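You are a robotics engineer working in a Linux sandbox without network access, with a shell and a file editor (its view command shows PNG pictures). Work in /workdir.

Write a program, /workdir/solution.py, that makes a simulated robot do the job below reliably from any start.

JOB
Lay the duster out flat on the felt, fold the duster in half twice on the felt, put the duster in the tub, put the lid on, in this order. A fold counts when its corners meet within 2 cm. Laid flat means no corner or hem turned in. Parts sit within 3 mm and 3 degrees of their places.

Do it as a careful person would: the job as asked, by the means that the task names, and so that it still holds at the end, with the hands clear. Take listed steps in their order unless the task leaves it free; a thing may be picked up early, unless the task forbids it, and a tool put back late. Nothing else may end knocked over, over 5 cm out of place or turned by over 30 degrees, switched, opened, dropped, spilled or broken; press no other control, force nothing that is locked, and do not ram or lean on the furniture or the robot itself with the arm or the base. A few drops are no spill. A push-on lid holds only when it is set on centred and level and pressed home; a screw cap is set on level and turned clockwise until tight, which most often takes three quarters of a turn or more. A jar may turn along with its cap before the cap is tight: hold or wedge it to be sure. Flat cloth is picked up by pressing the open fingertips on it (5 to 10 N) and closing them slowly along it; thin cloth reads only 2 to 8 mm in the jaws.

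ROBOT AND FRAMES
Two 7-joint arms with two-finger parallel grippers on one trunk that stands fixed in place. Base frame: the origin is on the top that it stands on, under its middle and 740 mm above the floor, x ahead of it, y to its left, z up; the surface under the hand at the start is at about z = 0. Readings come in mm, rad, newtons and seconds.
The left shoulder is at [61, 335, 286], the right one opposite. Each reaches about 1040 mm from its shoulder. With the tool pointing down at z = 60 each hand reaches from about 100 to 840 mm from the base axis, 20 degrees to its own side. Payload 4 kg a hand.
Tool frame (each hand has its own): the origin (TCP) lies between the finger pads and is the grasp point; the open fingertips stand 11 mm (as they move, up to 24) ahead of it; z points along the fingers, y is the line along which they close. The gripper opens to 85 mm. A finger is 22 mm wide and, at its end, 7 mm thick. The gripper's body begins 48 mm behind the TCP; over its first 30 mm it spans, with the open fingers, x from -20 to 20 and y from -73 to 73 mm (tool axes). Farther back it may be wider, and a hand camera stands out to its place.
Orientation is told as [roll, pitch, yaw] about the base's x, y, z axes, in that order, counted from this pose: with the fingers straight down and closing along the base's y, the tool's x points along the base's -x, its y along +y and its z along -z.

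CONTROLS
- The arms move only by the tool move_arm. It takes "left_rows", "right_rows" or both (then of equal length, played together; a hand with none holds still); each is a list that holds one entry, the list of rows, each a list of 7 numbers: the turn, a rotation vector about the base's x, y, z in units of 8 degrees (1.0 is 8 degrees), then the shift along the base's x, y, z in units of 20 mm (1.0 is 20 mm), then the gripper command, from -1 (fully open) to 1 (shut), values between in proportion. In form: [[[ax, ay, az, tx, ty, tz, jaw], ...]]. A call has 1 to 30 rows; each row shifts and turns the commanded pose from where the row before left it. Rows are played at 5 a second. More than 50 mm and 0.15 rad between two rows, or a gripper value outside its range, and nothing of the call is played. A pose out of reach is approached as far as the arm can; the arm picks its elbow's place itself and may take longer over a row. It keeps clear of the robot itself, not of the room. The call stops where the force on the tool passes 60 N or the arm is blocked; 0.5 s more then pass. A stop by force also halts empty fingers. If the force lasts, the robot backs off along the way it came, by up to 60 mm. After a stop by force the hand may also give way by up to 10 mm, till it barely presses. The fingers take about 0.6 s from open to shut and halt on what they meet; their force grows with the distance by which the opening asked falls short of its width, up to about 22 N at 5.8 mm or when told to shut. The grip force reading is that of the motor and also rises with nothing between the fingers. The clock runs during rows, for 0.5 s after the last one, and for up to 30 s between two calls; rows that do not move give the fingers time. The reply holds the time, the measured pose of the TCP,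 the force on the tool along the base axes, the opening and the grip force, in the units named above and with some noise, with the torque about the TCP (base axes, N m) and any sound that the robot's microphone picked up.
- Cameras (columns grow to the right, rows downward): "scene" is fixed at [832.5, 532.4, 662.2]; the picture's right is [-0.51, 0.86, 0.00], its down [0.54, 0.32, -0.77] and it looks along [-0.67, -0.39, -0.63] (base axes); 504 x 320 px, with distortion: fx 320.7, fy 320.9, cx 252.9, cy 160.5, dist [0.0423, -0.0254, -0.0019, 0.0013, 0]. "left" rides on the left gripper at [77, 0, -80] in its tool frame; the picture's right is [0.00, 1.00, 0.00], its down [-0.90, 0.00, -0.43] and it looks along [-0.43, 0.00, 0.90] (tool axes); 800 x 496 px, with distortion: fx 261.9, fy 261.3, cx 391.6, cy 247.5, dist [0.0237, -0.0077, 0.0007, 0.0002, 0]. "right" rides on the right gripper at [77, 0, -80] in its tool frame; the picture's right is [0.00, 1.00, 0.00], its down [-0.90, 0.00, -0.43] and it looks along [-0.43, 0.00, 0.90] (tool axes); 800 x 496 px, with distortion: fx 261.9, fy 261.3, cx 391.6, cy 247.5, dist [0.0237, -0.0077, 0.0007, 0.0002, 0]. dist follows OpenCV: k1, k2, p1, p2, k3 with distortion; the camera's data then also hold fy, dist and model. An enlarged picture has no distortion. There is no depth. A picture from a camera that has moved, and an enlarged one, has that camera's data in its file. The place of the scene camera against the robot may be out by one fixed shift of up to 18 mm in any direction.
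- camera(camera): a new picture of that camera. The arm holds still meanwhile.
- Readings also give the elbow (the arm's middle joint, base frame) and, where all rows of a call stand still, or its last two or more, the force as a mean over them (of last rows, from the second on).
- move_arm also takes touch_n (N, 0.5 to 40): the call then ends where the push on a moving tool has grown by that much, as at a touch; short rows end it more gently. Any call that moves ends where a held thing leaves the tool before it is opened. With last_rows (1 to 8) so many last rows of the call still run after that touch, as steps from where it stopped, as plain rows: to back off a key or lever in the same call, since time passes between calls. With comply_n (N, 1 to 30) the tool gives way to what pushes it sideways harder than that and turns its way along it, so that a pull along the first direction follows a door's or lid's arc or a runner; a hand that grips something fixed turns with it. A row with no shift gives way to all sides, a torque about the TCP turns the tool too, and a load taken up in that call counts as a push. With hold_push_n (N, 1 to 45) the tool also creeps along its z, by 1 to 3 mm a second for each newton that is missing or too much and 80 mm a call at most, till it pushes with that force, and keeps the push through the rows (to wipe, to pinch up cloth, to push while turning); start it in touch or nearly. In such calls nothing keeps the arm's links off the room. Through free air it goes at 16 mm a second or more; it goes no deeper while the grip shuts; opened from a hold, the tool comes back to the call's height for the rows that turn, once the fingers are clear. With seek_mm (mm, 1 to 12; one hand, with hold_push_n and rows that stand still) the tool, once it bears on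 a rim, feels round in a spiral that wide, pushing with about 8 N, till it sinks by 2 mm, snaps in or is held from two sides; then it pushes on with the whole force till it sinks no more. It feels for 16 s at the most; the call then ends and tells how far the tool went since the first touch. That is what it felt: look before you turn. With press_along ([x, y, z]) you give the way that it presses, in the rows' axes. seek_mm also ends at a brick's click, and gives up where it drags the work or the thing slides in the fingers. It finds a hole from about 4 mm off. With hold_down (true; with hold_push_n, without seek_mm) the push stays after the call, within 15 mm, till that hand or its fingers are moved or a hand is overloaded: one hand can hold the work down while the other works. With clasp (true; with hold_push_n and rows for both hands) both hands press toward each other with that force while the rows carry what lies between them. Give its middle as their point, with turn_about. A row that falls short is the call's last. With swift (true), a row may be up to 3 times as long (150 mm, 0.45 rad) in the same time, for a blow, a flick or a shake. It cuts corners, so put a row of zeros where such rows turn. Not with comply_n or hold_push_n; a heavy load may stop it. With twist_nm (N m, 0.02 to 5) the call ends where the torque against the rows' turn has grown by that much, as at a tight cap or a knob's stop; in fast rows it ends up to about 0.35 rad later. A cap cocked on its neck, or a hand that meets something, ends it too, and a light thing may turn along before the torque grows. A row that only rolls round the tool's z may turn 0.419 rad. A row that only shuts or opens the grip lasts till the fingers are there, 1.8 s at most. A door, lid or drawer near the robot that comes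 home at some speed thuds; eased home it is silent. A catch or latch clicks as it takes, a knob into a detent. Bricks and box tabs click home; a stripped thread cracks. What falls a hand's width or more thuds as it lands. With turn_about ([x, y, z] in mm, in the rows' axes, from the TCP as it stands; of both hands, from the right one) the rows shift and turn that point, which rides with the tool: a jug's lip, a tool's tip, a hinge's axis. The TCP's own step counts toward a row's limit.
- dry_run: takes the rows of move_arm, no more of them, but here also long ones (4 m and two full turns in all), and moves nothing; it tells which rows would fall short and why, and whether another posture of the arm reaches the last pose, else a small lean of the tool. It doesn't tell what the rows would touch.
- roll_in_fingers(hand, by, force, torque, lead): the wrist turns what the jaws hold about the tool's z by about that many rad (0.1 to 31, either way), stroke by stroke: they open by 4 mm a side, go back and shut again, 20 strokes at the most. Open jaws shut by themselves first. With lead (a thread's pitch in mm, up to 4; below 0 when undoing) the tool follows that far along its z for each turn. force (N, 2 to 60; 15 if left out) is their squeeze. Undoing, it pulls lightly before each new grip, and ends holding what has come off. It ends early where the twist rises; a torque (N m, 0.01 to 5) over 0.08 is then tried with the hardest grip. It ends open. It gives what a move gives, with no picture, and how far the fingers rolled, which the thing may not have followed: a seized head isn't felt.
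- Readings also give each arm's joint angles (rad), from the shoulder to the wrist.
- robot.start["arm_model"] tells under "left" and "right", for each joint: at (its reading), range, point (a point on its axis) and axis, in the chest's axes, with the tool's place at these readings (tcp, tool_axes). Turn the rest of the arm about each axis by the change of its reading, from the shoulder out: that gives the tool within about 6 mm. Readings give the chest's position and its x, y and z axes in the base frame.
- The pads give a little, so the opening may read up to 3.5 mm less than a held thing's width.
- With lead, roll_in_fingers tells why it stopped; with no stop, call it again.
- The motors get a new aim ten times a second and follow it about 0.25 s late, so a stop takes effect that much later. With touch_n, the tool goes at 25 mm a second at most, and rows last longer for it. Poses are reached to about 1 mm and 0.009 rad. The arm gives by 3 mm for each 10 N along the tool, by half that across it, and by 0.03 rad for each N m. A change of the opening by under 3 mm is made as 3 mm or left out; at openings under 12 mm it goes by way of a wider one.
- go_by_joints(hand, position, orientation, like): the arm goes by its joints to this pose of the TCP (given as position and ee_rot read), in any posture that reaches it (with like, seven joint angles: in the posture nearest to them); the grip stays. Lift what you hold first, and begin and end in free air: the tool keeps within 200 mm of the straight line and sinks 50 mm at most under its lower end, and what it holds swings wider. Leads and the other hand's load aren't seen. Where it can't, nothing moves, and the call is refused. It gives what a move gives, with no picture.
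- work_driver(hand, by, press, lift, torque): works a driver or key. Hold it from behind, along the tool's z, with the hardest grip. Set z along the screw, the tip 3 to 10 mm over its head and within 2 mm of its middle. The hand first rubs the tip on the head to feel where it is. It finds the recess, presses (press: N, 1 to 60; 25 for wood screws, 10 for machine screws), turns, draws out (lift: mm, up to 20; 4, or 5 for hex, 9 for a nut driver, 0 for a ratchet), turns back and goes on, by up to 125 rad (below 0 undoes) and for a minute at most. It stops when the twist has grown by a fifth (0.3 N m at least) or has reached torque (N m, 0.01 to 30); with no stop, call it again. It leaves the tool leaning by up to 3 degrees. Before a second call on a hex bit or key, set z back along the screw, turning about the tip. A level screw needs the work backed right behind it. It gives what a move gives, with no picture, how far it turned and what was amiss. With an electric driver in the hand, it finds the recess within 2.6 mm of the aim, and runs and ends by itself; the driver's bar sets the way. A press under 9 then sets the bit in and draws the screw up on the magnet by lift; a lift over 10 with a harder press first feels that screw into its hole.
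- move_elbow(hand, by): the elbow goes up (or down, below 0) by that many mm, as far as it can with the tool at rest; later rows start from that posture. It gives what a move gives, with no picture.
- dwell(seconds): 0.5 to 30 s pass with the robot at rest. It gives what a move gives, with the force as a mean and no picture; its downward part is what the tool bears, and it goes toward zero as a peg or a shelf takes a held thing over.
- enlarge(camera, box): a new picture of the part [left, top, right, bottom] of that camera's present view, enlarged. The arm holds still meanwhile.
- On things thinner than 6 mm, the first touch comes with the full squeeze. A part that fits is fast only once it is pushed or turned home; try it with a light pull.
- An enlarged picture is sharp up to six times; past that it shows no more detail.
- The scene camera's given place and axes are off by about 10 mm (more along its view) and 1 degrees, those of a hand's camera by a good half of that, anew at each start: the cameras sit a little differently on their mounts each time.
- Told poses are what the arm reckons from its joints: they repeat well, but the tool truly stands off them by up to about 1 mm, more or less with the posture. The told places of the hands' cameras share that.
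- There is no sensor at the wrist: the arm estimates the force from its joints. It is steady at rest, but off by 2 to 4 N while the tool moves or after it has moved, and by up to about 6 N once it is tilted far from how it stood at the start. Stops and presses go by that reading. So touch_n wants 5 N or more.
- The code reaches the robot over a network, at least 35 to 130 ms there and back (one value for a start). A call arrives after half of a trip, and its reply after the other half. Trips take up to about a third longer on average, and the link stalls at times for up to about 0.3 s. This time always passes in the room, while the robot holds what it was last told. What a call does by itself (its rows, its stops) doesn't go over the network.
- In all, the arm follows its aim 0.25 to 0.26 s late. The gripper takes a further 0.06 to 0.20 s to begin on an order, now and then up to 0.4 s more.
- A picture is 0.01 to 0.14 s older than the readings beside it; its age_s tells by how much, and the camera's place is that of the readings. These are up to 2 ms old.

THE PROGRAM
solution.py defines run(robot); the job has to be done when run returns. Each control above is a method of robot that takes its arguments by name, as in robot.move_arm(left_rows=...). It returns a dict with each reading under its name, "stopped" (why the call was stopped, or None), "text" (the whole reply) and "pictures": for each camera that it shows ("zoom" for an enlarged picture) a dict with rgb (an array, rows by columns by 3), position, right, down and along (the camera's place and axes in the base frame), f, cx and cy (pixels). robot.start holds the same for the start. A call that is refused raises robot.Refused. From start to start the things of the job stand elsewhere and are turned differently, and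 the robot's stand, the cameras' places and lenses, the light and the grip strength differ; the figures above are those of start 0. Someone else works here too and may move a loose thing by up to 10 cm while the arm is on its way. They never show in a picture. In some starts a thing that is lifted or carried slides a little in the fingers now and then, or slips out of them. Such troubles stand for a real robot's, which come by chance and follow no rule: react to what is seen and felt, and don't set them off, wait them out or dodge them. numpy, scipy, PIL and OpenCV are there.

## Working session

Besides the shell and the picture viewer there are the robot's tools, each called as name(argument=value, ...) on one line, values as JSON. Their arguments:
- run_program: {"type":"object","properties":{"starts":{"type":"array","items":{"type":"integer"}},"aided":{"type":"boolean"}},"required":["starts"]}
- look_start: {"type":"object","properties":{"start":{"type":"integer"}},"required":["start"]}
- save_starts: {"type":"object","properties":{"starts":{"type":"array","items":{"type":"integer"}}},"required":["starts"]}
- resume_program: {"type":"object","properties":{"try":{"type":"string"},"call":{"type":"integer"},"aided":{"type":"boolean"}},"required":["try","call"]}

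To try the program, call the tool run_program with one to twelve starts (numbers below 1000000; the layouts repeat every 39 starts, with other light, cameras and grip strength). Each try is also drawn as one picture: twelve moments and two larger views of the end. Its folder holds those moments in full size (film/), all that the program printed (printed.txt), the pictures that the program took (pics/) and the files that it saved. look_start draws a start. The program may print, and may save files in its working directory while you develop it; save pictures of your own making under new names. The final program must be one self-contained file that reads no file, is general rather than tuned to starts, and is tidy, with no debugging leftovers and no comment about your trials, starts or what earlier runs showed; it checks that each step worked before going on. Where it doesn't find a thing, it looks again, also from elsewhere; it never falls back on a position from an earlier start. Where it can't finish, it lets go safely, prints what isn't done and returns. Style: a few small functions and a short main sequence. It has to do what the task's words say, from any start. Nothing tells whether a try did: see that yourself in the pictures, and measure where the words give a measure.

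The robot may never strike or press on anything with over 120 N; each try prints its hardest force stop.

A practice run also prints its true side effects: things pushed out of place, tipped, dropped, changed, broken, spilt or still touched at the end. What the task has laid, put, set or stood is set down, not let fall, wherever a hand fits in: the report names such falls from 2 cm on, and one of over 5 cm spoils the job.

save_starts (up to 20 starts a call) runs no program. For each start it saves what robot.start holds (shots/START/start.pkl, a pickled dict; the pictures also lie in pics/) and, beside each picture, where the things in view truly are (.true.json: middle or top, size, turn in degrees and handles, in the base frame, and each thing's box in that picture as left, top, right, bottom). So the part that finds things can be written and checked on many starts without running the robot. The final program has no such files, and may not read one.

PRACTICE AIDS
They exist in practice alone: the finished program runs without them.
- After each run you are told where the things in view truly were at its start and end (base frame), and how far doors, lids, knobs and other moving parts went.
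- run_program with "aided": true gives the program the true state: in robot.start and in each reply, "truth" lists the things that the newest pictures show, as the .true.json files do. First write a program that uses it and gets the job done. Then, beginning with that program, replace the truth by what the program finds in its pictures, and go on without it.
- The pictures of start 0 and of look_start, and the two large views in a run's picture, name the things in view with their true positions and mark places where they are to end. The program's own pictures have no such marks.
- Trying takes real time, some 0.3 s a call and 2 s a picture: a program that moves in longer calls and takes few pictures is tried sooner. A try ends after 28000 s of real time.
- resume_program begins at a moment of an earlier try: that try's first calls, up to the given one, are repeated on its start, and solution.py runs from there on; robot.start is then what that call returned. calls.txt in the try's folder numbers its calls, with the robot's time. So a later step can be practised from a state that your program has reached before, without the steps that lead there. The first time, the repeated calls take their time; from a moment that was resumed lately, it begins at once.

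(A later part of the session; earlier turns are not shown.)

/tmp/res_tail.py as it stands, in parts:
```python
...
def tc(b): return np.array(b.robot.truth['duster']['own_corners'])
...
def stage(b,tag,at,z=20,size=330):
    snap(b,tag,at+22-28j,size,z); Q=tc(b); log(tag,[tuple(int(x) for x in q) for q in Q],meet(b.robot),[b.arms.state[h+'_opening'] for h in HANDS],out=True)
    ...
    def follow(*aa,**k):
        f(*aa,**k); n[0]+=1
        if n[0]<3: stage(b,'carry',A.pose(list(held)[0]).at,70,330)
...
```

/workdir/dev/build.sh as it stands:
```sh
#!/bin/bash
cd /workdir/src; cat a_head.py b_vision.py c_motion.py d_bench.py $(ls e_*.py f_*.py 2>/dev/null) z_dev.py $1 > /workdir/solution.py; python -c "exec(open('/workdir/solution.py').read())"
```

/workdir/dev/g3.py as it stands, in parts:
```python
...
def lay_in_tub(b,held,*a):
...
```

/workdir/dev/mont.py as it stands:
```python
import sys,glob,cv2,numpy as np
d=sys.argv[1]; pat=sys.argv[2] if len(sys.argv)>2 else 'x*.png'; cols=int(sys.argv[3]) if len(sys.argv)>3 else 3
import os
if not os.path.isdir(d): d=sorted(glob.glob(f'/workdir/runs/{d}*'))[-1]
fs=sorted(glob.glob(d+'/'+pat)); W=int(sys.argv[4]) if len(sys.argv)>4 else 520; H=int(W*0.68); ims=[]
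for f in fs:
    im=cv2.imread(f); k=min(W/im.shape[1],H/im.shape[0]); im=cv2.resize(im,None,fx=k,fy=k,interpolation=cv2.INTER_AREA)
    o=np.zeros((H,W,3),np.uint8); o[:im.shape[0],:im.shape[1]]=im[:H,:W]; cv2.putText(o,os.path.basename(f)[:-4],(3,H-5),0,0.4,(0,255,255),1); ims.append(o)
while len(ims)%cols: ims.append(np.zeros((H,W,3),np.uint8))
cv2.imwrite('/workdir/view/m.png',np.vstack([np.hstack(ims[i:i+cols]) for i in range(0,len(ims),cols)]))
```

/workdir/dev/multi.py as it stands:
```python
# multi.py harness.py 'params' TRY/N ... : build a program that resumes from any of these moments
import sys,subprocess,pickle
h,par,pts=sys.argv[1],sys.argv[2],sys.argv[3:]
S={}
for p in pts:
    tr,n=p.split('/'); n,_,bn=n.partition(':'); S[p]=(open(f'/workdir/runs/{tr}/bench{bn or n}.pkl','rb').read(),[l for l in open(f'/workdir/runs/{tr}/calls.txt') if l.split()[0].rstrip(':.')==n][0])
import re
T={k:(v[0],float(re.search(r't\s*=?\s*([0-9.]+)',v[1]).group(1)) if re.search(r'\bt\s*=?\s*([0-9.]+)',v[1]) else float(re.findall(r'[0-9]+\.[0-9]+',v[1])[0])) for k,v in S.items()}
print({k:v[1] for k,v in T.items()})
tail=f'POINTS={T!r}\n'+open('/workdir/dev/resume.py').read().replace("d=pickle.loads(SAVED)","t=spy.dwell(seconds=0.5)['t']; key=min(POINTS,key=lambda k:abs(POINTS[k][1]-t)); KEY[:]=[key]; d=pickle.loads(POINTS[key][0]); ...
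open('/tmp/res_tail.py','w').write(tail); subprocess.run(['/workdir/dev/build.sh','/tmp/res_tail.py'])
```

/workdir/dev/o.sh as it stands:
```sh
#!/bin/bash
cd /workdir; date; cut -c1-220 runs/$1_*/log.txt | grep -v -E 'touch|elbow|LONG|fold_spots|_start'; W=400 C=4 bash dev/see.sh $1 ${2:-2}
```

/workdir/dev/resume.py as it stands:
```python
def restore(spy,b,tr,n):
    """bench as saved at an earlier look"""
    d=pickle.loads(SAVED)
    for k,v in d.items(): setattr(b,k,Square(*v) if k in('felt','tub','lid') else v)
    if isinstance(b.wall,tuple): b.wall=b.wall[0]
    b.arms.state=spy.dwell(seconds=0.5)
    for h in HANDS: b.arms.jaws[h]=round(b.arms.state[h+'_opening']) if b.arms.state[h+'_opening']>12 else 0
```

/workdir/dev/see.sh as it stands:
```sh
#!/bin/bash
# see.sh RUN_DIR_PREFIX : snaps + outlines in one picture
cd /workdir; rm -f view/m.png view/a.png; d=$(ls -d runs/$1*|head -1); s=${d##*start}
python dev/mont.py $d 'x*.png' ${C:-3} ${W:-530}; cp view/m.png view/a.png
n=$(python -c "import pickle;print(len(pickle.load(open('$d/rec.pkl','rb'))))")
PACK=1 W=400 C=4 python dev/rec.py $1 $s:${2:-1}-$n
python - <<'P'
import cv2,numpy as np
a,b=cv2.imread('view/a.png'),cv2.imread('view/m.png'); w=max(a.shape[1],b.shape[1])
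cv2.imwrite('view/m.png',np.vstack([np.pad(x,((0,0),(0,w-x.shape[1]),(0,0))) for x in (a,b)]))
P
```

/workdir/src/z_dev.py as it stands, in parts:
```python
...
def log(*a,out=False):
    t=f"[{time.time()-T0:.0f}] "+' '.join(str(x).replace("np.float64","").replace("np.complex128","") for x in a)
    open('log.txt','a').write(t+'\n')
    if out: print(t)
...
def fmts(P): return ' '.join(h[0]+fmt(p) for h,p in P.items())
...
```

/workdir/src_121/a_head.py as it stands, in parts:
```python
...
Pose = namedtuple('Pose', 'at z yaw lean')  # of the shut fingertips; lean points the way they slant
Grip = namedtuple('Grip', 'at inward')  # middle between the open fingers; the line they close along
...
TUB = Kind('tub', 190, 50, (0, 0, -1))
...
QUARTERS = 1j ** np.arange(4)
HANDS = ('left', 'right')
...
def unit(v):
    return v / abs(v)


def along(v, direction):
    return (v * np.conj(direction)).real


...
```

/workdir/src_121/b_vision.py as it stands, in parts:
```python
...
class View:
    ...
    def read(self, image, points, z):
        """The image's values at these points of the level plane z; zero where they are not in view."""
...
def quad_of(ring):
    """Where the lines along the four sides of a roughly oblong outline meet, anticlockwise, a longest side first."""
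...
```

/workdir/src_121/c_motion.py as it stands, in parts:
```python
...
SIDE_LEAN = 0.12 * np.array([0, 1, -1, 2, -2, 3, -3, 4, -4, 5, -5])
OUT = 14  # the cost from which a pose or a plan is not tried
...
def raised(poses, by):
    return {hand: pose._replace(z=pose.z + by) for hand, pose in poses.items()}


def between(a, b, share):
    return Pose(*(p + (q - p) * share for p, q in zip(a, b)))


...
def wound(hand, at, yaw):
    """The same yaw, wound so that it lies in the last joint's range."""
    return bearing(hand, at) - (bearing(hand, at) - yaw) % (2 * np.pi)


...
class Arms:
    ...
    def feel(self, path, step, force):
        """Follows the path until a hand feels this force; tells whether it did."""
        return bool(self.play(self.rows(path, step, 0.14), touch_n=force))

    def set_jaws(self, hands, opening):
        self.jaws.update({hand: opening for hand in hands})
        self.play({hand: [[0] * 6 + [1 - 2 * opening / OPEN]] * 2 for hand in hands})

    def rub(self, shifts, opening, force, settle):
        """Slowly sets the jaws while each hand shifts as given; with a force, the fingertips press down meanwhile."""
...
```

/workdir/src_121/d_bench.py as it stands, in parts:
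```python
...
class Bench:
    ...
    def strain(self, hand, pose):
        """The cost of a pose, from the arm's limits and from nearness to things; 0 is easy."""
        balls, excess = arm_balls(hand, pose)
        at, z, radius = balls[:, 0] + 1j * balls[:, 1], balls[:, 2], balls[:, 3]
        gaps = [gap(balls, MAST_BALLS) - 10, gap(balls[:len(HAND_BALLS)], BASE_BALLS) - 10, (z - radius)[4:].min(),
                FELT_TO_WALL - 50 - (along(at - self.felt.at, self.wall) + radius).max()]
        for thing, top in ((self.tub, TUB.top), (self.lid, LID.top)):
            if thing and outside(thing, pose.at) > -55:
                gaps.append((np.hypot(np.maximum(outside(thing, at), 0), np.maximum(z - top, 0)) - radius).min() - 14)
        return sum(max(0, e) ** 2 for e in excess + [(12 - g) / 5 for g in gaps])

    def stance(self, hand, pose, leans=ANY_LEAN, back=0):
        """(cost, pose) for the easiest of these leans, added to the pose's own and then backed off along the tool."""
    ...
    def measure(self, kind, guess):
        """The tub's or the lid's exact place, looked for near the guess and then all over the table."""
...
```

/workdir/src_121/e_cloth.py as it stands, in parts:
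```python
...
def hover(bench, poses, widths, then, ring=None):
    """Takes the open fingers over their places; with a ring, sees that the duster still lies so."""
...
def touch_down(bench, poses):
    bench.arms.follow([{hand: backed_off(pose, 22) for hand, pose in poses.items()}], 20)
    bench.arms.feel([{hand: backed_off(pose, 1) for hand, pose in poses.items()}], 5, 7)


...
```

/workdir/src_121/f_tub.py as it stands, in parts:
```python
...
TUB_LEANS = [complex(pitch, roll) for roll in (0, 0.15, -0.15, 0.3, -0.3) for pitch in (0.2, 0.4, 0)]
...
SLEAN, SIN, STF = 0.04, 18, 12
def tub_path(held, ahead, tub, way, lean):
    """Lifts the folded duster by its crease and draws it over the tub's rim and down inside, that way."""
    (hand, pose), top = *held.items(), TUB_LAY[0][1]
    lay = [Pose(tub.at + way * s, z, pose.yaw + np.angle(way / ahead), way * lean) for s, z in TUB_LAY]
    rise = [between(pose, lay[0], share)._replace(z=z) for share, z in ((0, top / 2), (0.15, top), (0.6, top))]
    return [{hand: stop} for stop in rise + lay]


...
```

View /workdir/runs/122_start61/film.png

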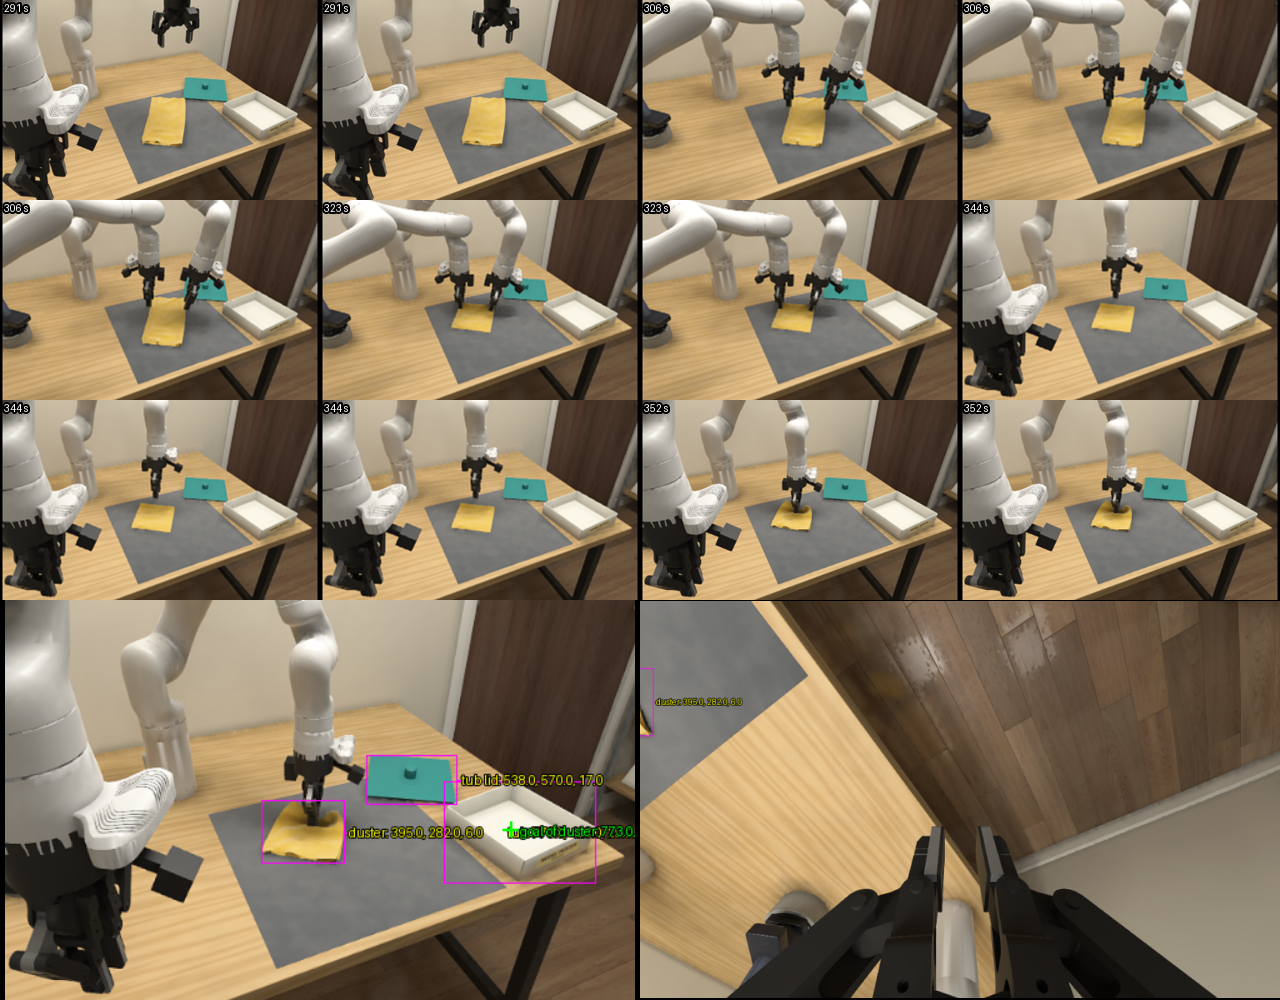

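```bash
cd /workdir; python dev/multi.py g3.py 'FROM,TO=2,3; CREASE=np.exp(1j*np.radians(105)); FOUR_LAYERS=0.5' 121_start61/178:24
```

```text
{'121_start61/178:24': 332.2}
```

resume_program(try="121_start61", call=178, aided=true)

```text
start 61: the program ran to its end; ended at 371 s after 29 calls; force stops 0; side effects: none; picture: runs/123_start61/film.png
truly, at the start (base frame, mm): duster middle [190.0, 95.0, 16.0], its own corners [[292.0, 111.0, 1.0], [260.0, 24.0, 6.0], [116.0, 127.0, 1.0], [179.0, 187.0, 1.0]], 27% lying open; felt top [474.0, 276.0, 0.0], turned 45.0 degrees; duster tub top [773.0, 429.0, 4.0], turned 51.0 degrees; tub middle [773.0, 429.0, 25.0], turned 51.0 degrees; tub lid middle [538.0, 570.0, 17.0], turned -167.0 degrees
truly, at the end (base frame, mm): duster middle [745.0, 396.0, 24.0], its own corners [[687.0, 356.0, 9.0], [676.0, 327.0, 33.0], [664.0, 415.0, 11.0], [676.0, 390.0, 16.0]], 25% lying open; felt top [474.0, 276.0, 0.0], turned 45.0 degrees; duster tub top [773.0, 429.0, 4.0], turned 51.0 degrees; tub middle [773.0, 429.0, 25.0], turned 51.0 degrees; tub lid middle [538.0, 570.0, 17.0], turned -167.0 degrees
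[6]   folded? 148 1 n5 len 151 wid 151 way 105 [5, 5, 19, 11, 9, 16] [(74, -70), (75, -68), (76, -52), (77, -63)]
[44] bite [(340, 205, 1), (344, 201, 1), (347, 197, 3), (339, 216, 1)] [6, 5, 21, 11, 11, 16] [9.6, 18.0]
[46]   stow pinch left 9.6 [6, 5, 21, 11, 11, 16] l(394,318,2 y-167 l2)
[71] carry [(648, 349, 1), (613, 295, 1), (640, 336, 24), (673, 378, 13)] [64, 54, 55, 40, 28, 103] [8.8, 18.0]
[88] carry [(655, 331, 1), (658, 265, 1), (637, 376, 32), (665, 373, 8)] [66, 117, 37, 44, 58, 108] [8.8, 18.0]
[107] in [(687, 356, 9), (676, 327, 33), (664, 415, 11), (676, 390, 16)] [39, 91, 28, 36, 63, 65] [30.0, 18.0]
[110]   neat? 0 n29 196x138 fill 0.83 out 53 [39, 91, 28, 36, 63, 65]
[110] end t 370.3 calls 29 [(0.25)]
```

```bash
cd /workdir; bash dev/o.sh 123
```

```text
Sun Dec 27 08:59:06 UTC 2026
[6] #1 n5 t336 area 0.251 open 0.26 [(85, 4), (89, 2), (91, 3), (91, 0)]
[6]   folded? 148 1 n5 len 151 wid 151 way 105 [5, 5, 19, 11, 9, 16] [(74, -70), (75, -68), (76, -52), (77, -63)]
[44] bite [(340, 205, 1), (344, 201, 1), (347, 197, 3), (339, 216, 1)] [6, 5, 21, 11, 11, 16] [9.6, 18.0]
[46]   stow pinch left 9.6 [6, 5, 21, 11, 11, 16] l(394,318,2 y-167 l2)
[71] carry [(648, 349, 1), (613, 295, 1), (640, 336, 24), (673, 378, 13)] [64, 54, 55, 40, 28, 103] [8.8, 18.0]
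[73]   locate tub 50 (773.0,429.3 51.3 189.5) off 0.6 0s
[88] carry [(655, 331, 1), (658, 265, 1), (637, 376, 32), (665, 373, 8)] [66, 117, 37, 44, 58, 108] [8.8, 18.0]
[107] in [(687, 356, 9), (676, 327, 33), (664, 415, 11), (676, 390, 16)] [39, 91, 28, 36, 63, 65] [30.0, 18.0]
[110]   neat? 0 n29 196x138 fill 0.83 out 53 [39, 91, 28, 36, 63, 65]
[110] end t 370.3 calls 29 [(0.25)]Traceback (most recent call last):
  File "/workdir/dev/rec.py", line 18, in <module>
    cv2.imwrite('/workdir/view/m.png',np.vstack([np.hstack(ims[i:i+cols]) for i in range(0,len(ims),cols)]))
                                      ~~~~~~~~~^^^^^^^^^^^^^^^^^^^^^^^^^^^^^^^^^^^^^^^^^^^^^^^^^^^^^^^^^^^^
    return _nx.concatenate(arrs, 0, dtype=dtype, casting=casting)
           ~~~~~~~~~~~~~~~^^^^^^^^^^^^^^^^^^^^^^^^^^^^^^^^^^^^^^^
ValueError: need at least one array to concatenate
```

View /workdir/view/m.png

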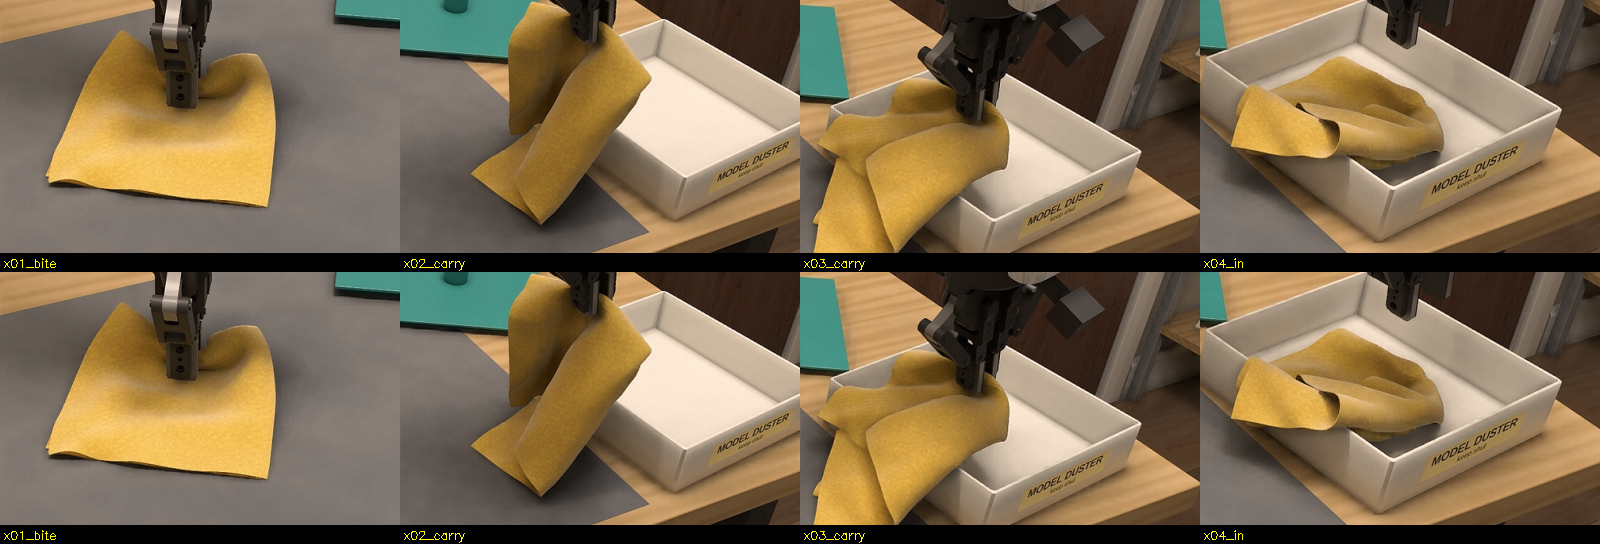

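```bash
cd /workdir; python - <<'E'
s=open('dev/g3.py').read()
s+='''
SW=46; SIN=20; SCR=1; STF=9; SLEAN=0.03; OPENC=0; SOUT=30
TUB_LAY=((-195,215),(-150,185),(-70,135),(-5,92),(45,60),(72,34),(76,14))
def stowing_plan(bench, grip, leans):
    best = 2 * OUT, None, 0, 0
    for hand, side in product(HANDS, (1j, -1j)):
        yaw = wound(hand, grip.at, np.angle(grip.inward * side))
        pinch_cost, pose = bench.stance(hand, Pose(grip.at, 0, yaw, SLEAN * grip.inward), SIDE_LEAN * np.exp(1j * yaw))
        for way, lean in product(bench.tub.axis * QUARTERS*unit(1+1j), leans):
            cost = pinch_cost + 30 * abs(pose.lean - SLEAN * grip.inward) ** 2 + 25 * lean.imag ** 2 + 3 * (lean.real - 0.25) ** 2
            cost += abs(np.angle(-way / grip.inward)) / 2 + abs(bench.tub.at - 190 * way - grip.at) / 300
            if cost < best[0]:
                path = tub_path({hand: pose}, -grip.inward, bench.tub, way, lean)
                cost += max(bench.strain(hand, path[k][hand]) for k in (2, 3, -1))
                best = min(best, (cost, {hand: pose}, way, lean), key=cost_of)
    return best
def stow(bench, ring, to_crease):
    arms, quad = bench.arms, quad_of(ring); C=(tc(bench)@[1,1j,0]).mean()
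    k=np.argmax(abs(quad-C)*(-1 if OPENC else 1)); ahead=unit(quad[k]-quad[(k+2)%4]); tip=ring[np.argmax(along(ring,ahead))]; tip=quad[k]+ahead*along(tip-quad[k],ahead)
    bench.tub = bench.measure(TUB, bench.tub)
    c, poses, way, lean = stowing_plan(bench, Grip(tip - SIN * ahead, -ahead), TUB_LEANS)
    log('plan',c,fmts(poses),np.degrees(np.angle(way)),lean,'blunt',abs(tip-quad[k]))
    (hand, pose), = poses.items()
    hover(bench, poses, [SW], tub_path(poses, ahead, bench.tub, way, lean), ring)
    touch_down(bench, poses)
    arms.rub({hand: -SCR*(SW / 2 - 3) * ahead}, 0, STF, 6)
    lay_in_tub(bench, {hand: arms.pose(hand)._replace(yaw=pose.yaw, lean=pose.lean)}, ahead, way, lean)
'''
open('dev/g9.py','w').write(s)
E
cat dev/see.sh; python dev/multi.py g9.py 'FROM,TO=2,3; CREASE=np.exp(1j*np.radians(105))' 121_start61/178:24
```

```text
#!/bin/bash
# see.sh RUN_DIR_PREFIX : snaps + outlines in one picture
cd /workdir; rm -f view/m.png view/a.png; d=$(ls -d runs/$1*|head -1); s=${d##*start}
python dev/mont.py $d 'x*.png' ${C:-3} ${W:-530}; cp view/m.png view/a.png
n=$(python -c "import pickle;print(len(pickle.load(open('$d/rec.pkl','rb'))))")
PACK=1 W=400 C=4 python dev/rec.py $1 $s:${2:-1}-$n
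python - <<'P'
import cv2,numpy as np
a,b=cv2.imread('view/a.png'),cv2.imread('view/m.png'); w=max(a.shape[1],b.shape[1])
cv2.imwrite('view/m.png',np.vstack([np.pad(x,((0,0),(0,w-x.shape[1]),(0,0))) for x in (a,b)]))
P
{'121_start61/178:24': 332.2}
```

resume_program(try="121_start61", call=178, aided=true)

```text
start 61: the program ran to its end; ended at 341 s after 8 calls; force stops 0; side effects: none; picture: runs/124_start61/film.png
truly, at the start (base frame, mm): duster middle [190.0, 95.0, 16.0], its own corners [[292.0, 111.0, 1.0], [260.0, 24.0, 6.0], [116.0, 127.0, 1.0], [179.0, 187.0, 1.0]], 27% lying open; felt top [474.0, 276.0, 0.0], turned 45.0 degrees; duster tub top [773.0, 429.0, 4.0], turned 51.0 degrees; tub middle [773.0, 429.0, 25.0], turned 51.0 degrees; tub lid middle [538.0, 570.0, 17.0], turned -167.0 degrees
truly, at the end (base frame, mm): duster middle [396.0, 282.0, 3.0], its own corners [[341.0, 200.0, 1.0], [344.0, 196.0, 1.0], [346.0, 194.0, 5.0], [339.0, 211.0, 1.0]], 26% lying open; felt top [474.0, 276.0, 0.0], turned 45.0 degrees; duster tub top [773.0, 429.0, 4.0], turned 51.0 degrees; tub middle [773.0, 429.0, 25.0], turned 51.0 degrees; tub lid middle [538.0, 570.0, 17.0], turned -167.0 degrees
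[6]   folded? 148 1 n5 len 151 wid 151 way 105 [5, 5, 19, 11, 9, 16] [(74, -70), (75, -68), (76, -52), (77, -63)]
[12] EXC AttributeError("'NoneType' object has no attribute 'items'") [('test', 1750), ('stow', 1772), ('fmts', 1554)]
[12] end t 340.5 calls 8 [(0.25)]
```

```bash
cd /workdir; cat > dev/p.sh <<'E'
#!/bin/bash
cd /workdir; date; cut -c1-220 runs/$1_*/log.txt | grep -v -E 'touch|elbow|LONG|fold_spots|_start'; python dev/mont.py runs/$1_* 'x*.png' ${2:-4} ${3:-400}
E
bash dev/p.sh 124
```

```text
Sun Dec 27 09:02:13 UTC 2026
[6] #1 n5 t336 area 0.251 open 0.26 [(85, 4), (89, 2), (91, 3), (91, 0)]
[6]   folded? 148 1 n5 len 151 wid 151 way 105 [5, 5, 19, 11, 9, 16] [(74, -70), (75, -68), (76, -52), (77, -63)]
[12] EXC AttributeError("'NoneType' object has no attribute 'items'") [('test', 1750), ('stow', 1772), ('fmts', 1554)]
[12] end t 340.5 calls 8 [(0.25)]Traceback (most recent call last):
  File "/workdir/dev/mont.py", line 10, in <module>
    cv2.imwrite('/workdir/view/m.png',np.vstack([np.hstack(ims[i:i+cols]) for i in range(0,len(ims),cols)]))
                                      ~~~~~~~~~^^^^^^^^^^^^^^^^^^^^^^^^^^^^^^^^^^^^^^^^^^^^^^^^^^^^^^^^^^^^
    return _nx.concatenate(arrs, 0, dtype=dtype, casting=casting)
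           ~~~~~~~~~~~~~~~^^^^^^^^^^^^^^^^^^^^^^^^^^^^^^^^^^^^^^^
ValueError: need at least one array to concatenate
```

View /workdir/view/m.png

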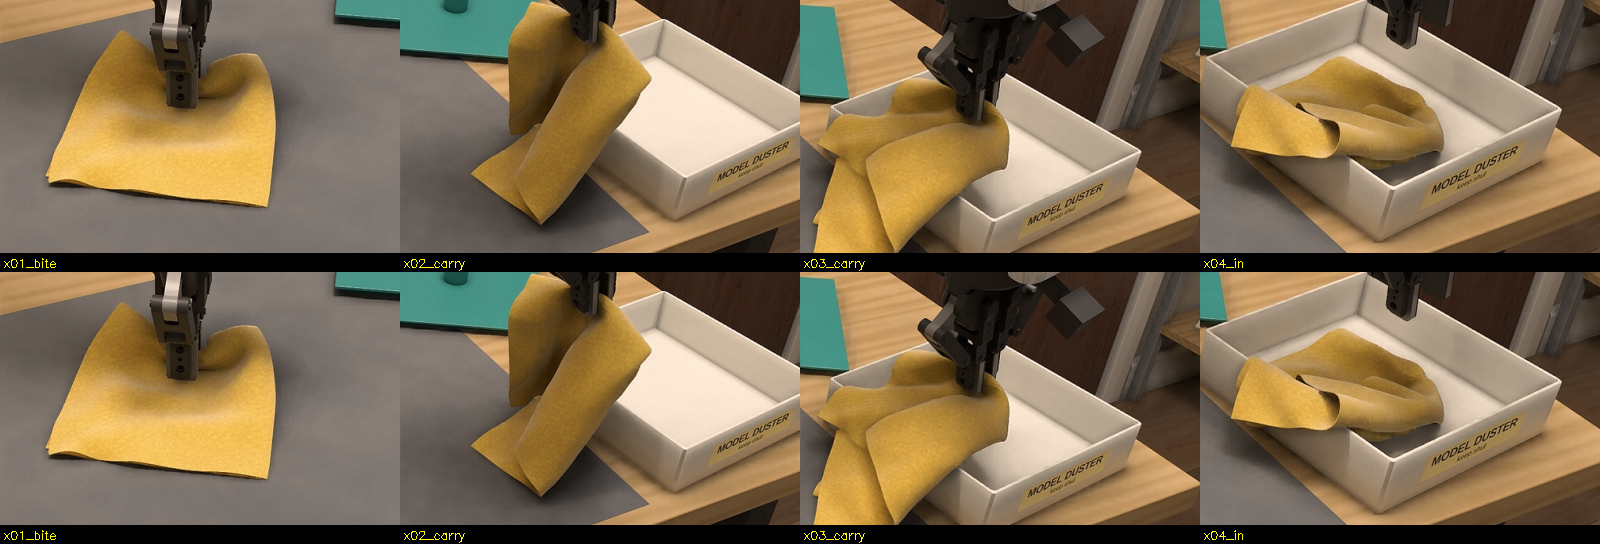

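```bash
cd /workdir; sed -i 's/if thing and outside(thing, pose.at) > -55:/if thing and outside(thing, pose.at) > -35:/' src/d_bench.py; python dev/multi.py g9.py 'FROM,TO=2,3; CREASE=np.exp(1j*np.radians(105))' 121_start61/178:24
```

```text
{'121_start61/178:24': 332.2}
```

resume_program(try="121_start61", call=178, aided=true)

```text
start 61: the program ran to its end; ended at 374 s after 29 calls; force stops 0; side effects: none; picture: runs/125_start61/film.png
truly, at the start (base frame, mm): duster middle [190.0, 95.0, 16.0], its own corners [[292.0, 111.0, 1.0], [260.0, 24.0, 6.0], [116.0, 127.0, 1.0], [179.0, 187.0, 1.0]], 27% lying open; felt top [474.0, 276.0, 0.0], turned 45.0 degrees; duster tub top [773.0, 429.0, 4.0], turned 51.0 degrees; tub middle [773.0, 429.0, 25.0], turned 51.0 degrees; tub lid middle [538.0, 570.0, 17.0], turned -167.0 degrees
truly, at the end (base frame, mm): duster middle [775.0, 456.0, 10.0], its own corners [[686.0, 466.0, 25.0], [679.0, 458.0, 23.0], [679.0, 449.0, 18.0], [701.0, 486.0, 25.0]], 25% lying open; felt top [474.0, 276.0, 0.0], turned 45.0 degrees; duster tub top [773.0, 429.0, 4.0], turned 51.0 degrees; tub middle [773.0, 429.0, 25.0], turned 51.0 degrees; tub lid middle [538.0, 570.0, 17.0], turned -167.0 degrees
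[6]   folded? 148 1 n5 len 151 wid 151 way 105 [5, 5, 19, 11, 9, 16] [(74, -70), (75, -68), (76, -52), (77, -63)]
[49] bite [(346, 204, 1), (349, 201, 1), (353, 199, 5), (343, 216, 1)] [4, 6, 20, 12, 9, 16] [2.4, 18.0]
[51]   stow pinch left 2.4 [4, 6, 20, 12, 9, 16] l(436,335,2 y-213 l2)
[83] carry [(594, 471, 37), (591, 458, 39), (593, 450, 43), (583, 482, 49)] [13, 9, 34, 20, 22, 27] [2.4, 18.0]
[114] carry [(639, 478, 1), (632, 473, 1), (632, 463, 4), (661, 497, 1)] [9, 10, 45, 29, 17, 38] [2.4, 18.0]
[162] in [(686, 466, 25), (679, 458, 23), (679, 449, 18), (701, 486, 25)] [11, 10, 44, 25, 20, 36] [30.4, 18.0]
[166]   neat? 0 n29 154x158 fill 0.91 out 8 [11, 10, 44, 25, 20, 36]
[166] end t 373.6 calls 29 [(0.25)]
```

```bash
cd /workdir; rm view/m.png; bash dev/p.sh 125
```

```text
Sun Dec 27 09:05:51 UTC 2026
[6] #1 n5 t336 area 0.251 open 0.26 [(85, 4), (89, 2), (91, 3), (91, 0)]
[6]   folded? 148 1 n5 len 151 wid 151 way 105 [5, 5, 19, 11, 9, 16] [(74, -70), (75, -68), (76, -52), (77, -63)]
[11] plan 1.0170790979546651 l(443,350,0 y-213 l2) 6.331530299843834 (0.4+0j) blunt 3.5146273709744293
[49] bite [(346, 204, 1), (349, 201, 1), (353, 199, 5), (343, 216, 1)] [4, 6, 20, 12, 9, 16] [2.4, 18.0]
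[51]   stow pinch left 2.4 [4, 6, 20, 12, 9, 16] l(436,335,2 y-213 l2)
[83] carry [(594, 471, 37), (591, 458, 39), (593, 450, 43), (583, 482, 49)] [13, 9, 34, 20, 22, 27] [2.4, 18.0]
[85]   locate tub 50 (773.6,429.5 51.3 189.9) off 0.8 0s
[114] carry [(639, 478, 1), (632, 473, 1), (632, 463, 4), (661, 497, 1)] [9, 10, 45, 29, 17, 38] [2.4, 18.0]
[162] in [(686, 466, 25), (679, 458, 23), (679, 449, 18), (701, 486, 25)] [11, 10, 44, 25, 20, 36] [30.4, 18.0]
[166]   neat? 0 n29 154x158 fill 0.91 out 8 [11, 10, 44, 25, 20, 36]
[166] end t 373.6 calls 29 [(0.25)]
```

View /workdir/view/m.png

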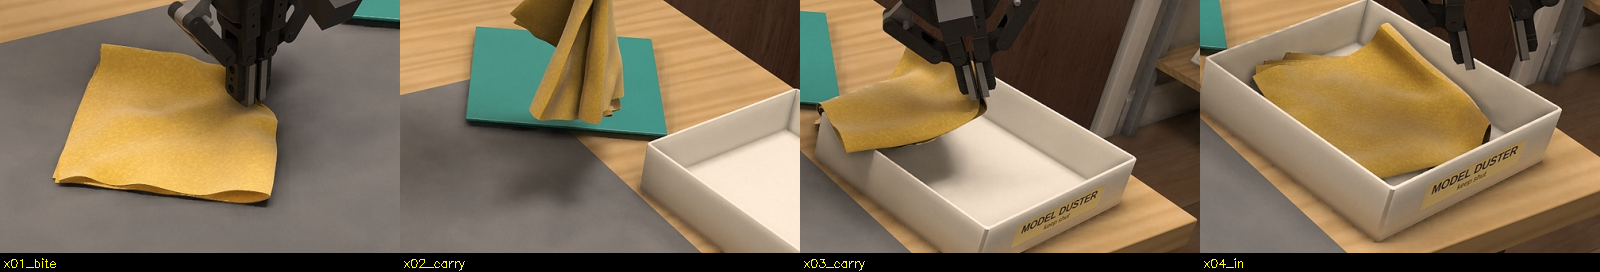

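```bash
cd /workdir; python dev/multi.py g9.py 'FROM,TO=2,3; CREASE=np.exp(1j*np.radians(105)); OPENC=1; SW=58; SIN=23' 121_start61/178:24
```

```text
{'121_start61/178:24': 332.2}
```

resume_program(try="121_start61", call=178, aided=true)

```text
start 61: the program ran to its end; ended at 375 s after 29 calls; force stops 0; side effects: none; picture: runs/126_start61/film.png
truly, at the start (base frame, mm): duster middle [190.0, 95.0, 16.0], its own corners [[292.0, 111.0, 1.0], [260.0, 24.0, 6.0], [116.0, 127.0, 1.0], [179.0, 187.0, 1.0]], 27% lying open; felt top [474.0, 276.0, 0.0], turned 45.0 degrees; duster tub top [773.0, 429.0, 4.0], turned 51.0 degrees; tub middle [773.0, 429.0, 25.0], turned 51.0 degrees; tub lid middle [538.0, 570.0, 17.0], turned -167.0 degrees
truly, at the end (base frame, mm): duster middle [749.0, 400.0, 17.0], its own corners [[703.0, 284.0, 1.0], [883.0, 435.0, 5.0], [890.0, 435.0, 5.0], [693.0, 300.0, 7.0]], 41% lying open; felt top [474.0, 276.0, 0.0], turned 45.0 degrees; duster tub top [773.0, 429.0, 4.0], turned 51.0 degrees; tub middle [773.0, 429.0, 25.0], turned 51.0 degrees; tub lid middle [538.0, 570.0, 17.0], turned -167.0 degrees
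[3]   folded? 148 1 n5 len 151 wid 151 way 105 [5, 5, 19, 11, 9, 16] [(73, -70), (75, -68), (76, -52), (77, -63)]
[30] bite [(365, 235, 6), (368, 233, 3), (361, 237, 22), (355, 238, 2)] [5, 21, 21, 11, 17, 14] [8.4, 18.0]
[31]   stow pinch left 8.4 [5, 21, 21, 11, 17, 14] l(371,235,2 y-213 l2)
[53] carry [(463, 346, 3), (579, 409, 213), (571, 396, 234), (477, 360, 3)] [248, 26, 252, 20, 260, 239] [2.8, 18.0]
[69] carry [(611, 266, 3), (768, 428, 94), (761, 415, 115), (594, 290, 11)] [243, 26, 233, 30, 239, 237] [2.8, 18.0]
[96] in [(703, 284, 1), (883, 435, 5), (890, 435, 5), (693, 300, 7)] [235, 7, 239, 20, 240, 233] [29.6, 18.0]
[100]   neat? 0 n29 256x171 fill 0.82 out 64 [235, 7, 239, 20, 240, 233]
[100] end t 375.2 calls 29 [(0.25)]
```

```bash
cd /workdir; rm view/m.png; bash dev/p.sh 126
```

```text
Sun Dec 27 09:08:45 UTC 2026
[3] #1 n5 t336 area 0.251 open 0.26 [(89, 2), (91, 2), (92, 0), (84, 5)]
[3]   folded? 148 1 n5 len 151 wid 151 way 105 [5, 5, 19, 11, 9, 16] [(73, -70), (75, -68), (76, -52), (77, -63)]
[7] plan 2.19432874095213 l(355,214,0 y-213 l2) 6.337473011523946 (0.4+0j) blunt 2.1995761984118856
[30] bite [(365, 235, 6), (368, 233, 3), (361, 237, 22), (355, 238, 2)] [5, 21, 21, 11, 17, 14] [8.4, 18.0]
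[31]   stow pinch left 8.4 [5, 21, 21, 11, 17, 14] l(371,235,2 y-213 l2)
[53] carry [(463, 346, 3), (579, 409, 213), (571, 396, 234), (477, 360, 3)] [248, 26, 252, 20, 260, 239] [2.8, 18.0]
[56]   locate tub 50 (773.3,429.0 51.4 190.2) off 0.3 0s
[69] carry [(611, 266, 3), (768, 428, 94), (761, 415, 115), (594, 290, 11)] [243, 26, 233, 30, 239, 237] [2.8, 18.0]
[96] in [(703, 284, 1), (883, 435, 5), (890, 435, 5), (693, 300, 7)] [235, 7, 239, 20, 240, 233] [29.6, 18.0]
[100]   neat? 0 n29 256x171 fill 0.82 out 64 [235, 7, 239, 20, 240, 233]
[100] end t 375.2 calls 29 [(0.25)]
```

View /workdir/view/m.png

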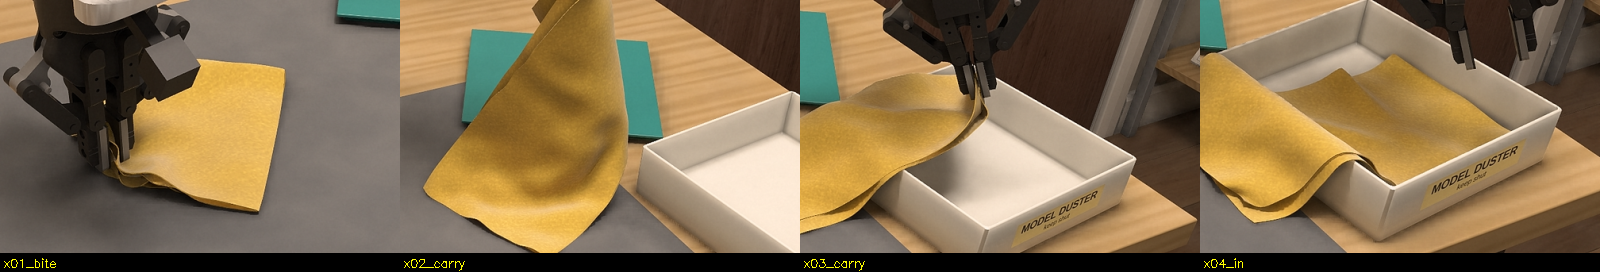

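```bash
cd /workdir; cat >> dev/g9.py <<'E'
DRAG=((-250,20),(-195,26),(-160,70),(-100,72),(-20,70),(45,58),(72,34),(76,14))
def tub_path(held, ahead, tub, way, lean):
    (hand, pose), = held.items(); turn=np.angle(way / ahead)
    lay = [Pose(tub.at + way * s, z, pose.yaw + turn, way * lean*min(1,(s+330)/200)) for s, z in DRAG]
    return [{hand: stop} for stop in [pose._replace(z=16,at=pose.at+10*ahead), between(pose,lay[0],0.5)._replace(z=20)] + lay]
def lay_in_tub(b, held, ahead, way, lean):
    A,(h,)=b.arms,held; path=tub_path(held,ahead,b.tub,way,lean)
    stage(b,'bite',A.pose(h).at,size=260)
    for a,e in ((0,4),(4,6),(6,8)):
        A.follow(path[a:e],18); stage(b,'carry',A.pose(h).at-70*way,40,330)
    A.feel(path[8:],5,12); A.set_jaws([h],24); A.follow([raised(A.poses(held),70)],20)
    stage(b,'in',b.tub.at,20,300)
E
python dev/multi.py g9.py 'FROM,TO=2,3; CREASE=np.exp(1j*np.radians(105)); SW=40; SIN=15' 121_start61/178:24
```

```text
{'121_start61/178:24': 332.2}
```

resume_program(try="121_start61", call=178, aided=true)

```text
start 61: the program ran to its end; ended at 370 s after 29 calls; force stops 0; side effects: none; picture: runs/127_start61/film.png
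truly, at the start (base frame, mm): duster middle [190.0, 95.0, 16.0], its own corners [[292.0, 111.0, 1.0], [260.0, 24.0, 6.0], [116.0, 127.0, 1.0], [179.0, 187.0, 1.0]], 27% lying open; felt top [474.0, 276.0, 0.0], turned 45.0 degrees; duster tub top [773.0, 429.0, 4.0], turned 51.0 degrees; tub middle [773.0, 429.0, 25.0], turned 51.0 degrees; tub lid middle [538.0, 570.0, 17.0], turned -167.0 degrees
truly, at the end (base frame, mm): duster middle [776.0, 455.0, 9.0], its own corners [[686.0, 466.0, 26.0], [682.0, 461.0, 26.0], [682.0, 461.0, 28.0], [693.0, 475.0, 22.0]], 25% lying open; felt top [474.0, 276.0, 0.0], turned 45.0 degrees; duster tub top [773.0, 429.0, 4.0], turned 51.0 degrees; tub middle [773.0, 429.0, 25.0], turned 51.0 degrees; tub lid middle [538.0, 570.0, 17.0], turned -167.0 degrees
[6]   folded? 148 1 n5 len 151 wid 151 way 105 [5, 5, 19, 11, 9, 16] [(74, -70), (75, -68), (76, -52), (77, -63)]
[36] bite [(344, 205, 1), (347, 202, 1), (351, 200, 5), (342, 217, 1)] [4, 6, 20, 12, 9, 16] [3.6, 18.0]
[62] carry [(408, 386, 1), (408, 381, 1), (410, 379, 5), (415, 395, 1)] [5, 5, 17, 11, 8, 16] [3.6, 18.0]
[83] carry [(524, 438, 1), (522, 434, 1), (523, 432, 4), (532, 446, 1)] [4, 4, 17, 11, 7, 16] [3.6, 18.0]
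[104] carry [(686, 466, 41), (682, 462, 42), (682, 461, 45), (693, 476, 37)] [6, 3, 20, 13, 8, 18] [3.6, 18.0]
[144] in [(686, 466, 26), (682, 461, 26), (682, 461, 28), (693, 475, 22)] [6, 2, 19, 12, 7, 18] [23.6, 18.0]
[148]   neat? 0 n29 150x154 fill 0.93 out 10 [6, 2, 19, 12, 7, 18]
[148] end t 370.3 calls 29 [(0.25)]
```

```bash
cd /workdir; rm view/m.png; bash dev/p.sh 127 3 520
```

```text
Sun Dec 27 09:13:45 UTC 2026
[6] #1 n5 t336 area 0.251 open 0.26 [(85, 4), (89, 2), (91, 3), (91, 0)]
[6]   folded? 148 1 n5 len 151 wid 151 way 105 [5, 5, 19, 11, 9, 16] [(74, -70), (75, -68), (76, -52), (77, -63)]
[10] plan 1.6687187213371462 l(446,355,0 y-213 l2) 6.322315528188296 (0.4+0j) blunt 3.5146273709744293
[36] bite [(344, 205, 1), (347, 202, 1), (351, 200, 5), (342, 217, 1)] [4, 6, 20, 12, 9, 16] [3.6, 18.0]
[62] carry [(408, 386, 1), (408, 381, 1), (410, 379, 5), (415, 395, 1)] [5, 5, 17, 11, 8, 16] [3.6, 18.0]
[83] carry [(524, 438, 1), (522, 434, 1), (523, 432, 4), (532, 446, 1)] [4, 4, 17, 11, 7, 16] [3.6, 18.0]
[104] carry [(686, 466, 41), (682, 462, 42), (682, 461, 45), (693, 476, 37)] [6, 3, 20, 13, 8, 18] [3.6, 18.0]
[144] in [(686, 466, 26), (682, 461, 26), (682, 461, 28), (693, 475, 22)] [6, 2, 19, 12, 7, 18] [23.6, 18.0]
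[148]   neat? 0 n29 150x154 fill 0.93 out 10 [6, 2, 19, 12, 7, 18]
[148] end t 370.3 calls 29 [(0.25)]
```

View /workdir/view/m.png

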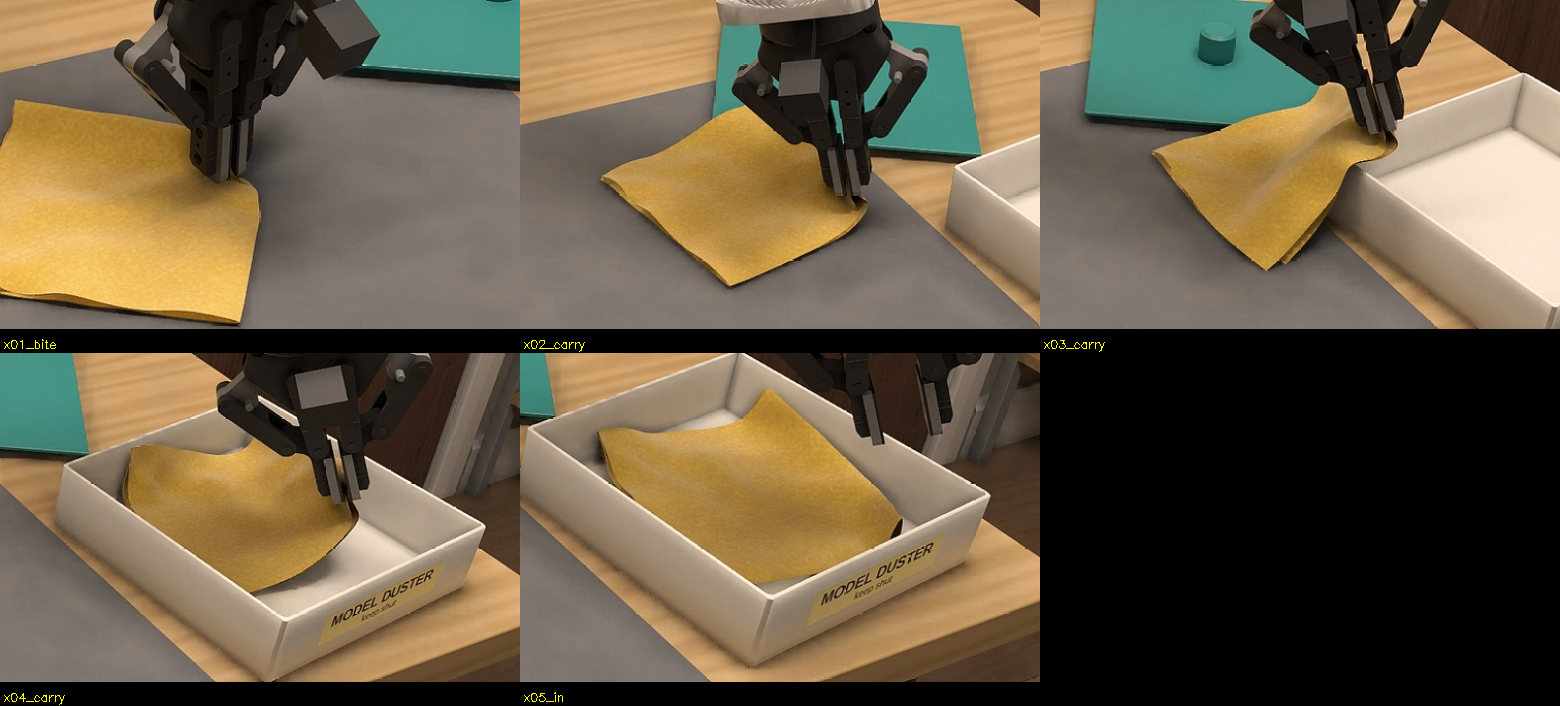

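```bash
cd /workdir; python - <<'E'
s=open('dev/g9.py').read()
s=s.replace("c, poses, way, lean = stowing_plan(bench, Grip(tip - SIN * ahead, -ahead), TUB_LEANS)","SIDE[0]=-np.sign((to_crease/ahead).imag); c, poses, way, lean = stowing_plan(bench, Grip(tip - (SIN-1j*PSH*SIDE[0]) * ahead, -ahead), TUB_LEANS)")
s=s.replace("Pose(tub.at + way * s, z, pose.yaw + turn,","Pose(tub.at + way * (s+1j*SIDE[0]*np.interp(s,[-100,76],LSH)), z, pose.yaw + turn,")
s+="SIDE=[1]; PSH=0; LSH=(0,0)\n"
open('dev/g9.py','w').write(s)
E
python dev/multi.py g9.py 'FROM,TO=2,3; CREASE=np.exp(1j*np.radians(105)); SW=40; SIN=16; PSH=6; LSH=(18,8)' 121_start61/178:24
```

```text
{'121_start61/178:24': 332.2}
```

resume_program(try="121_start61", call=178, aided=true)

```text
start 61: the program ran to its end; ended at 371 s after 29 calls; force stops 0; side effects: none; picture: runs/128_start61/film.png
truly, at the start (base frame, mm): duster middle [190.0, 95.0, 16.0], its own corners [[292.0, 111.0, 1.0], [260.0, 24.0, 6.0], [116.0, 127.0, 1.0], [179.0, 187.0, 1.0]], 27% lying open; felt top [474.0, 276.0, 0.0], turned 45.0 degrees; duster tub top [773.0, 429.0, 4.0], turned 51.0 degrees; tub middle [773.0, 429.0, 25.0], turned 51.0 degrees; tub lid middle [538.0, 570.0, 17.0], turned -167.0 degrees
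truly, at the end (base frame, mm): duster middle [774.0, 447.0, 7.0], its own corners [[675.0, 452.0, 5.0], [674.0, 449.0, 9.0], [677.0, 449.0, 14.0], [680.0, 459.0, 5.0]], 26% lying open; felt top [474.0, 276.0, 0.0], turned 45.0 degrees; duster tub top [773.0, 429.0, 4.0], turned 51.0 degrees; tub middle [773.0, 429.0, 25.0], turned 51.0 degrees; tub lid middle [538.0, 570.0, 17.0], turned -167.0 degrees
[4]   folded? 148 1 n5 len 151 wid 151 way 105 [5, 5, 19, 11, 9, 16] [(74, -70), (75, -68), (76, -52), (77, -63)]
[27] bite [(346, 203, 1), (349, 199, 1), (353, 198, 5), (343, 215, 1)] [5, 6, 20, 12, 9, 17] [3.2, 18.0]
[42] carry [(408, 376, 1), (408, 371, 1), (411, 370, 5), (414, 386, 1)] [5, 5, 17, 12, 8, 16] [3.2, 18.0]
[56] carry [(521, 423, 1), (519, 417, 1), (521, 416, 4), (529, 431, 1)] [6, 4, 17, 11, 8, 17] [3.2, 18.0]
[70] carry [(673, 450, 30), (671, 448, 33), (673, 450, 36), (679, 458, 27)] [4, 4, 13, 10, 6, 14] [3.2, 18.0]
[93] in [(675, 452, 5), (674, 449, 9), (677, 449, 14), (680, 459, 5)] [5, 6, 14, 9, 10, 12] [24.0, 18.0]
[95]   neat? 0 n29 153x151 fill 0.95 out 5 [5, 6, 14, 9, 10, 12]
[95] end t 370.6 calls 29 [(0.25)]
```

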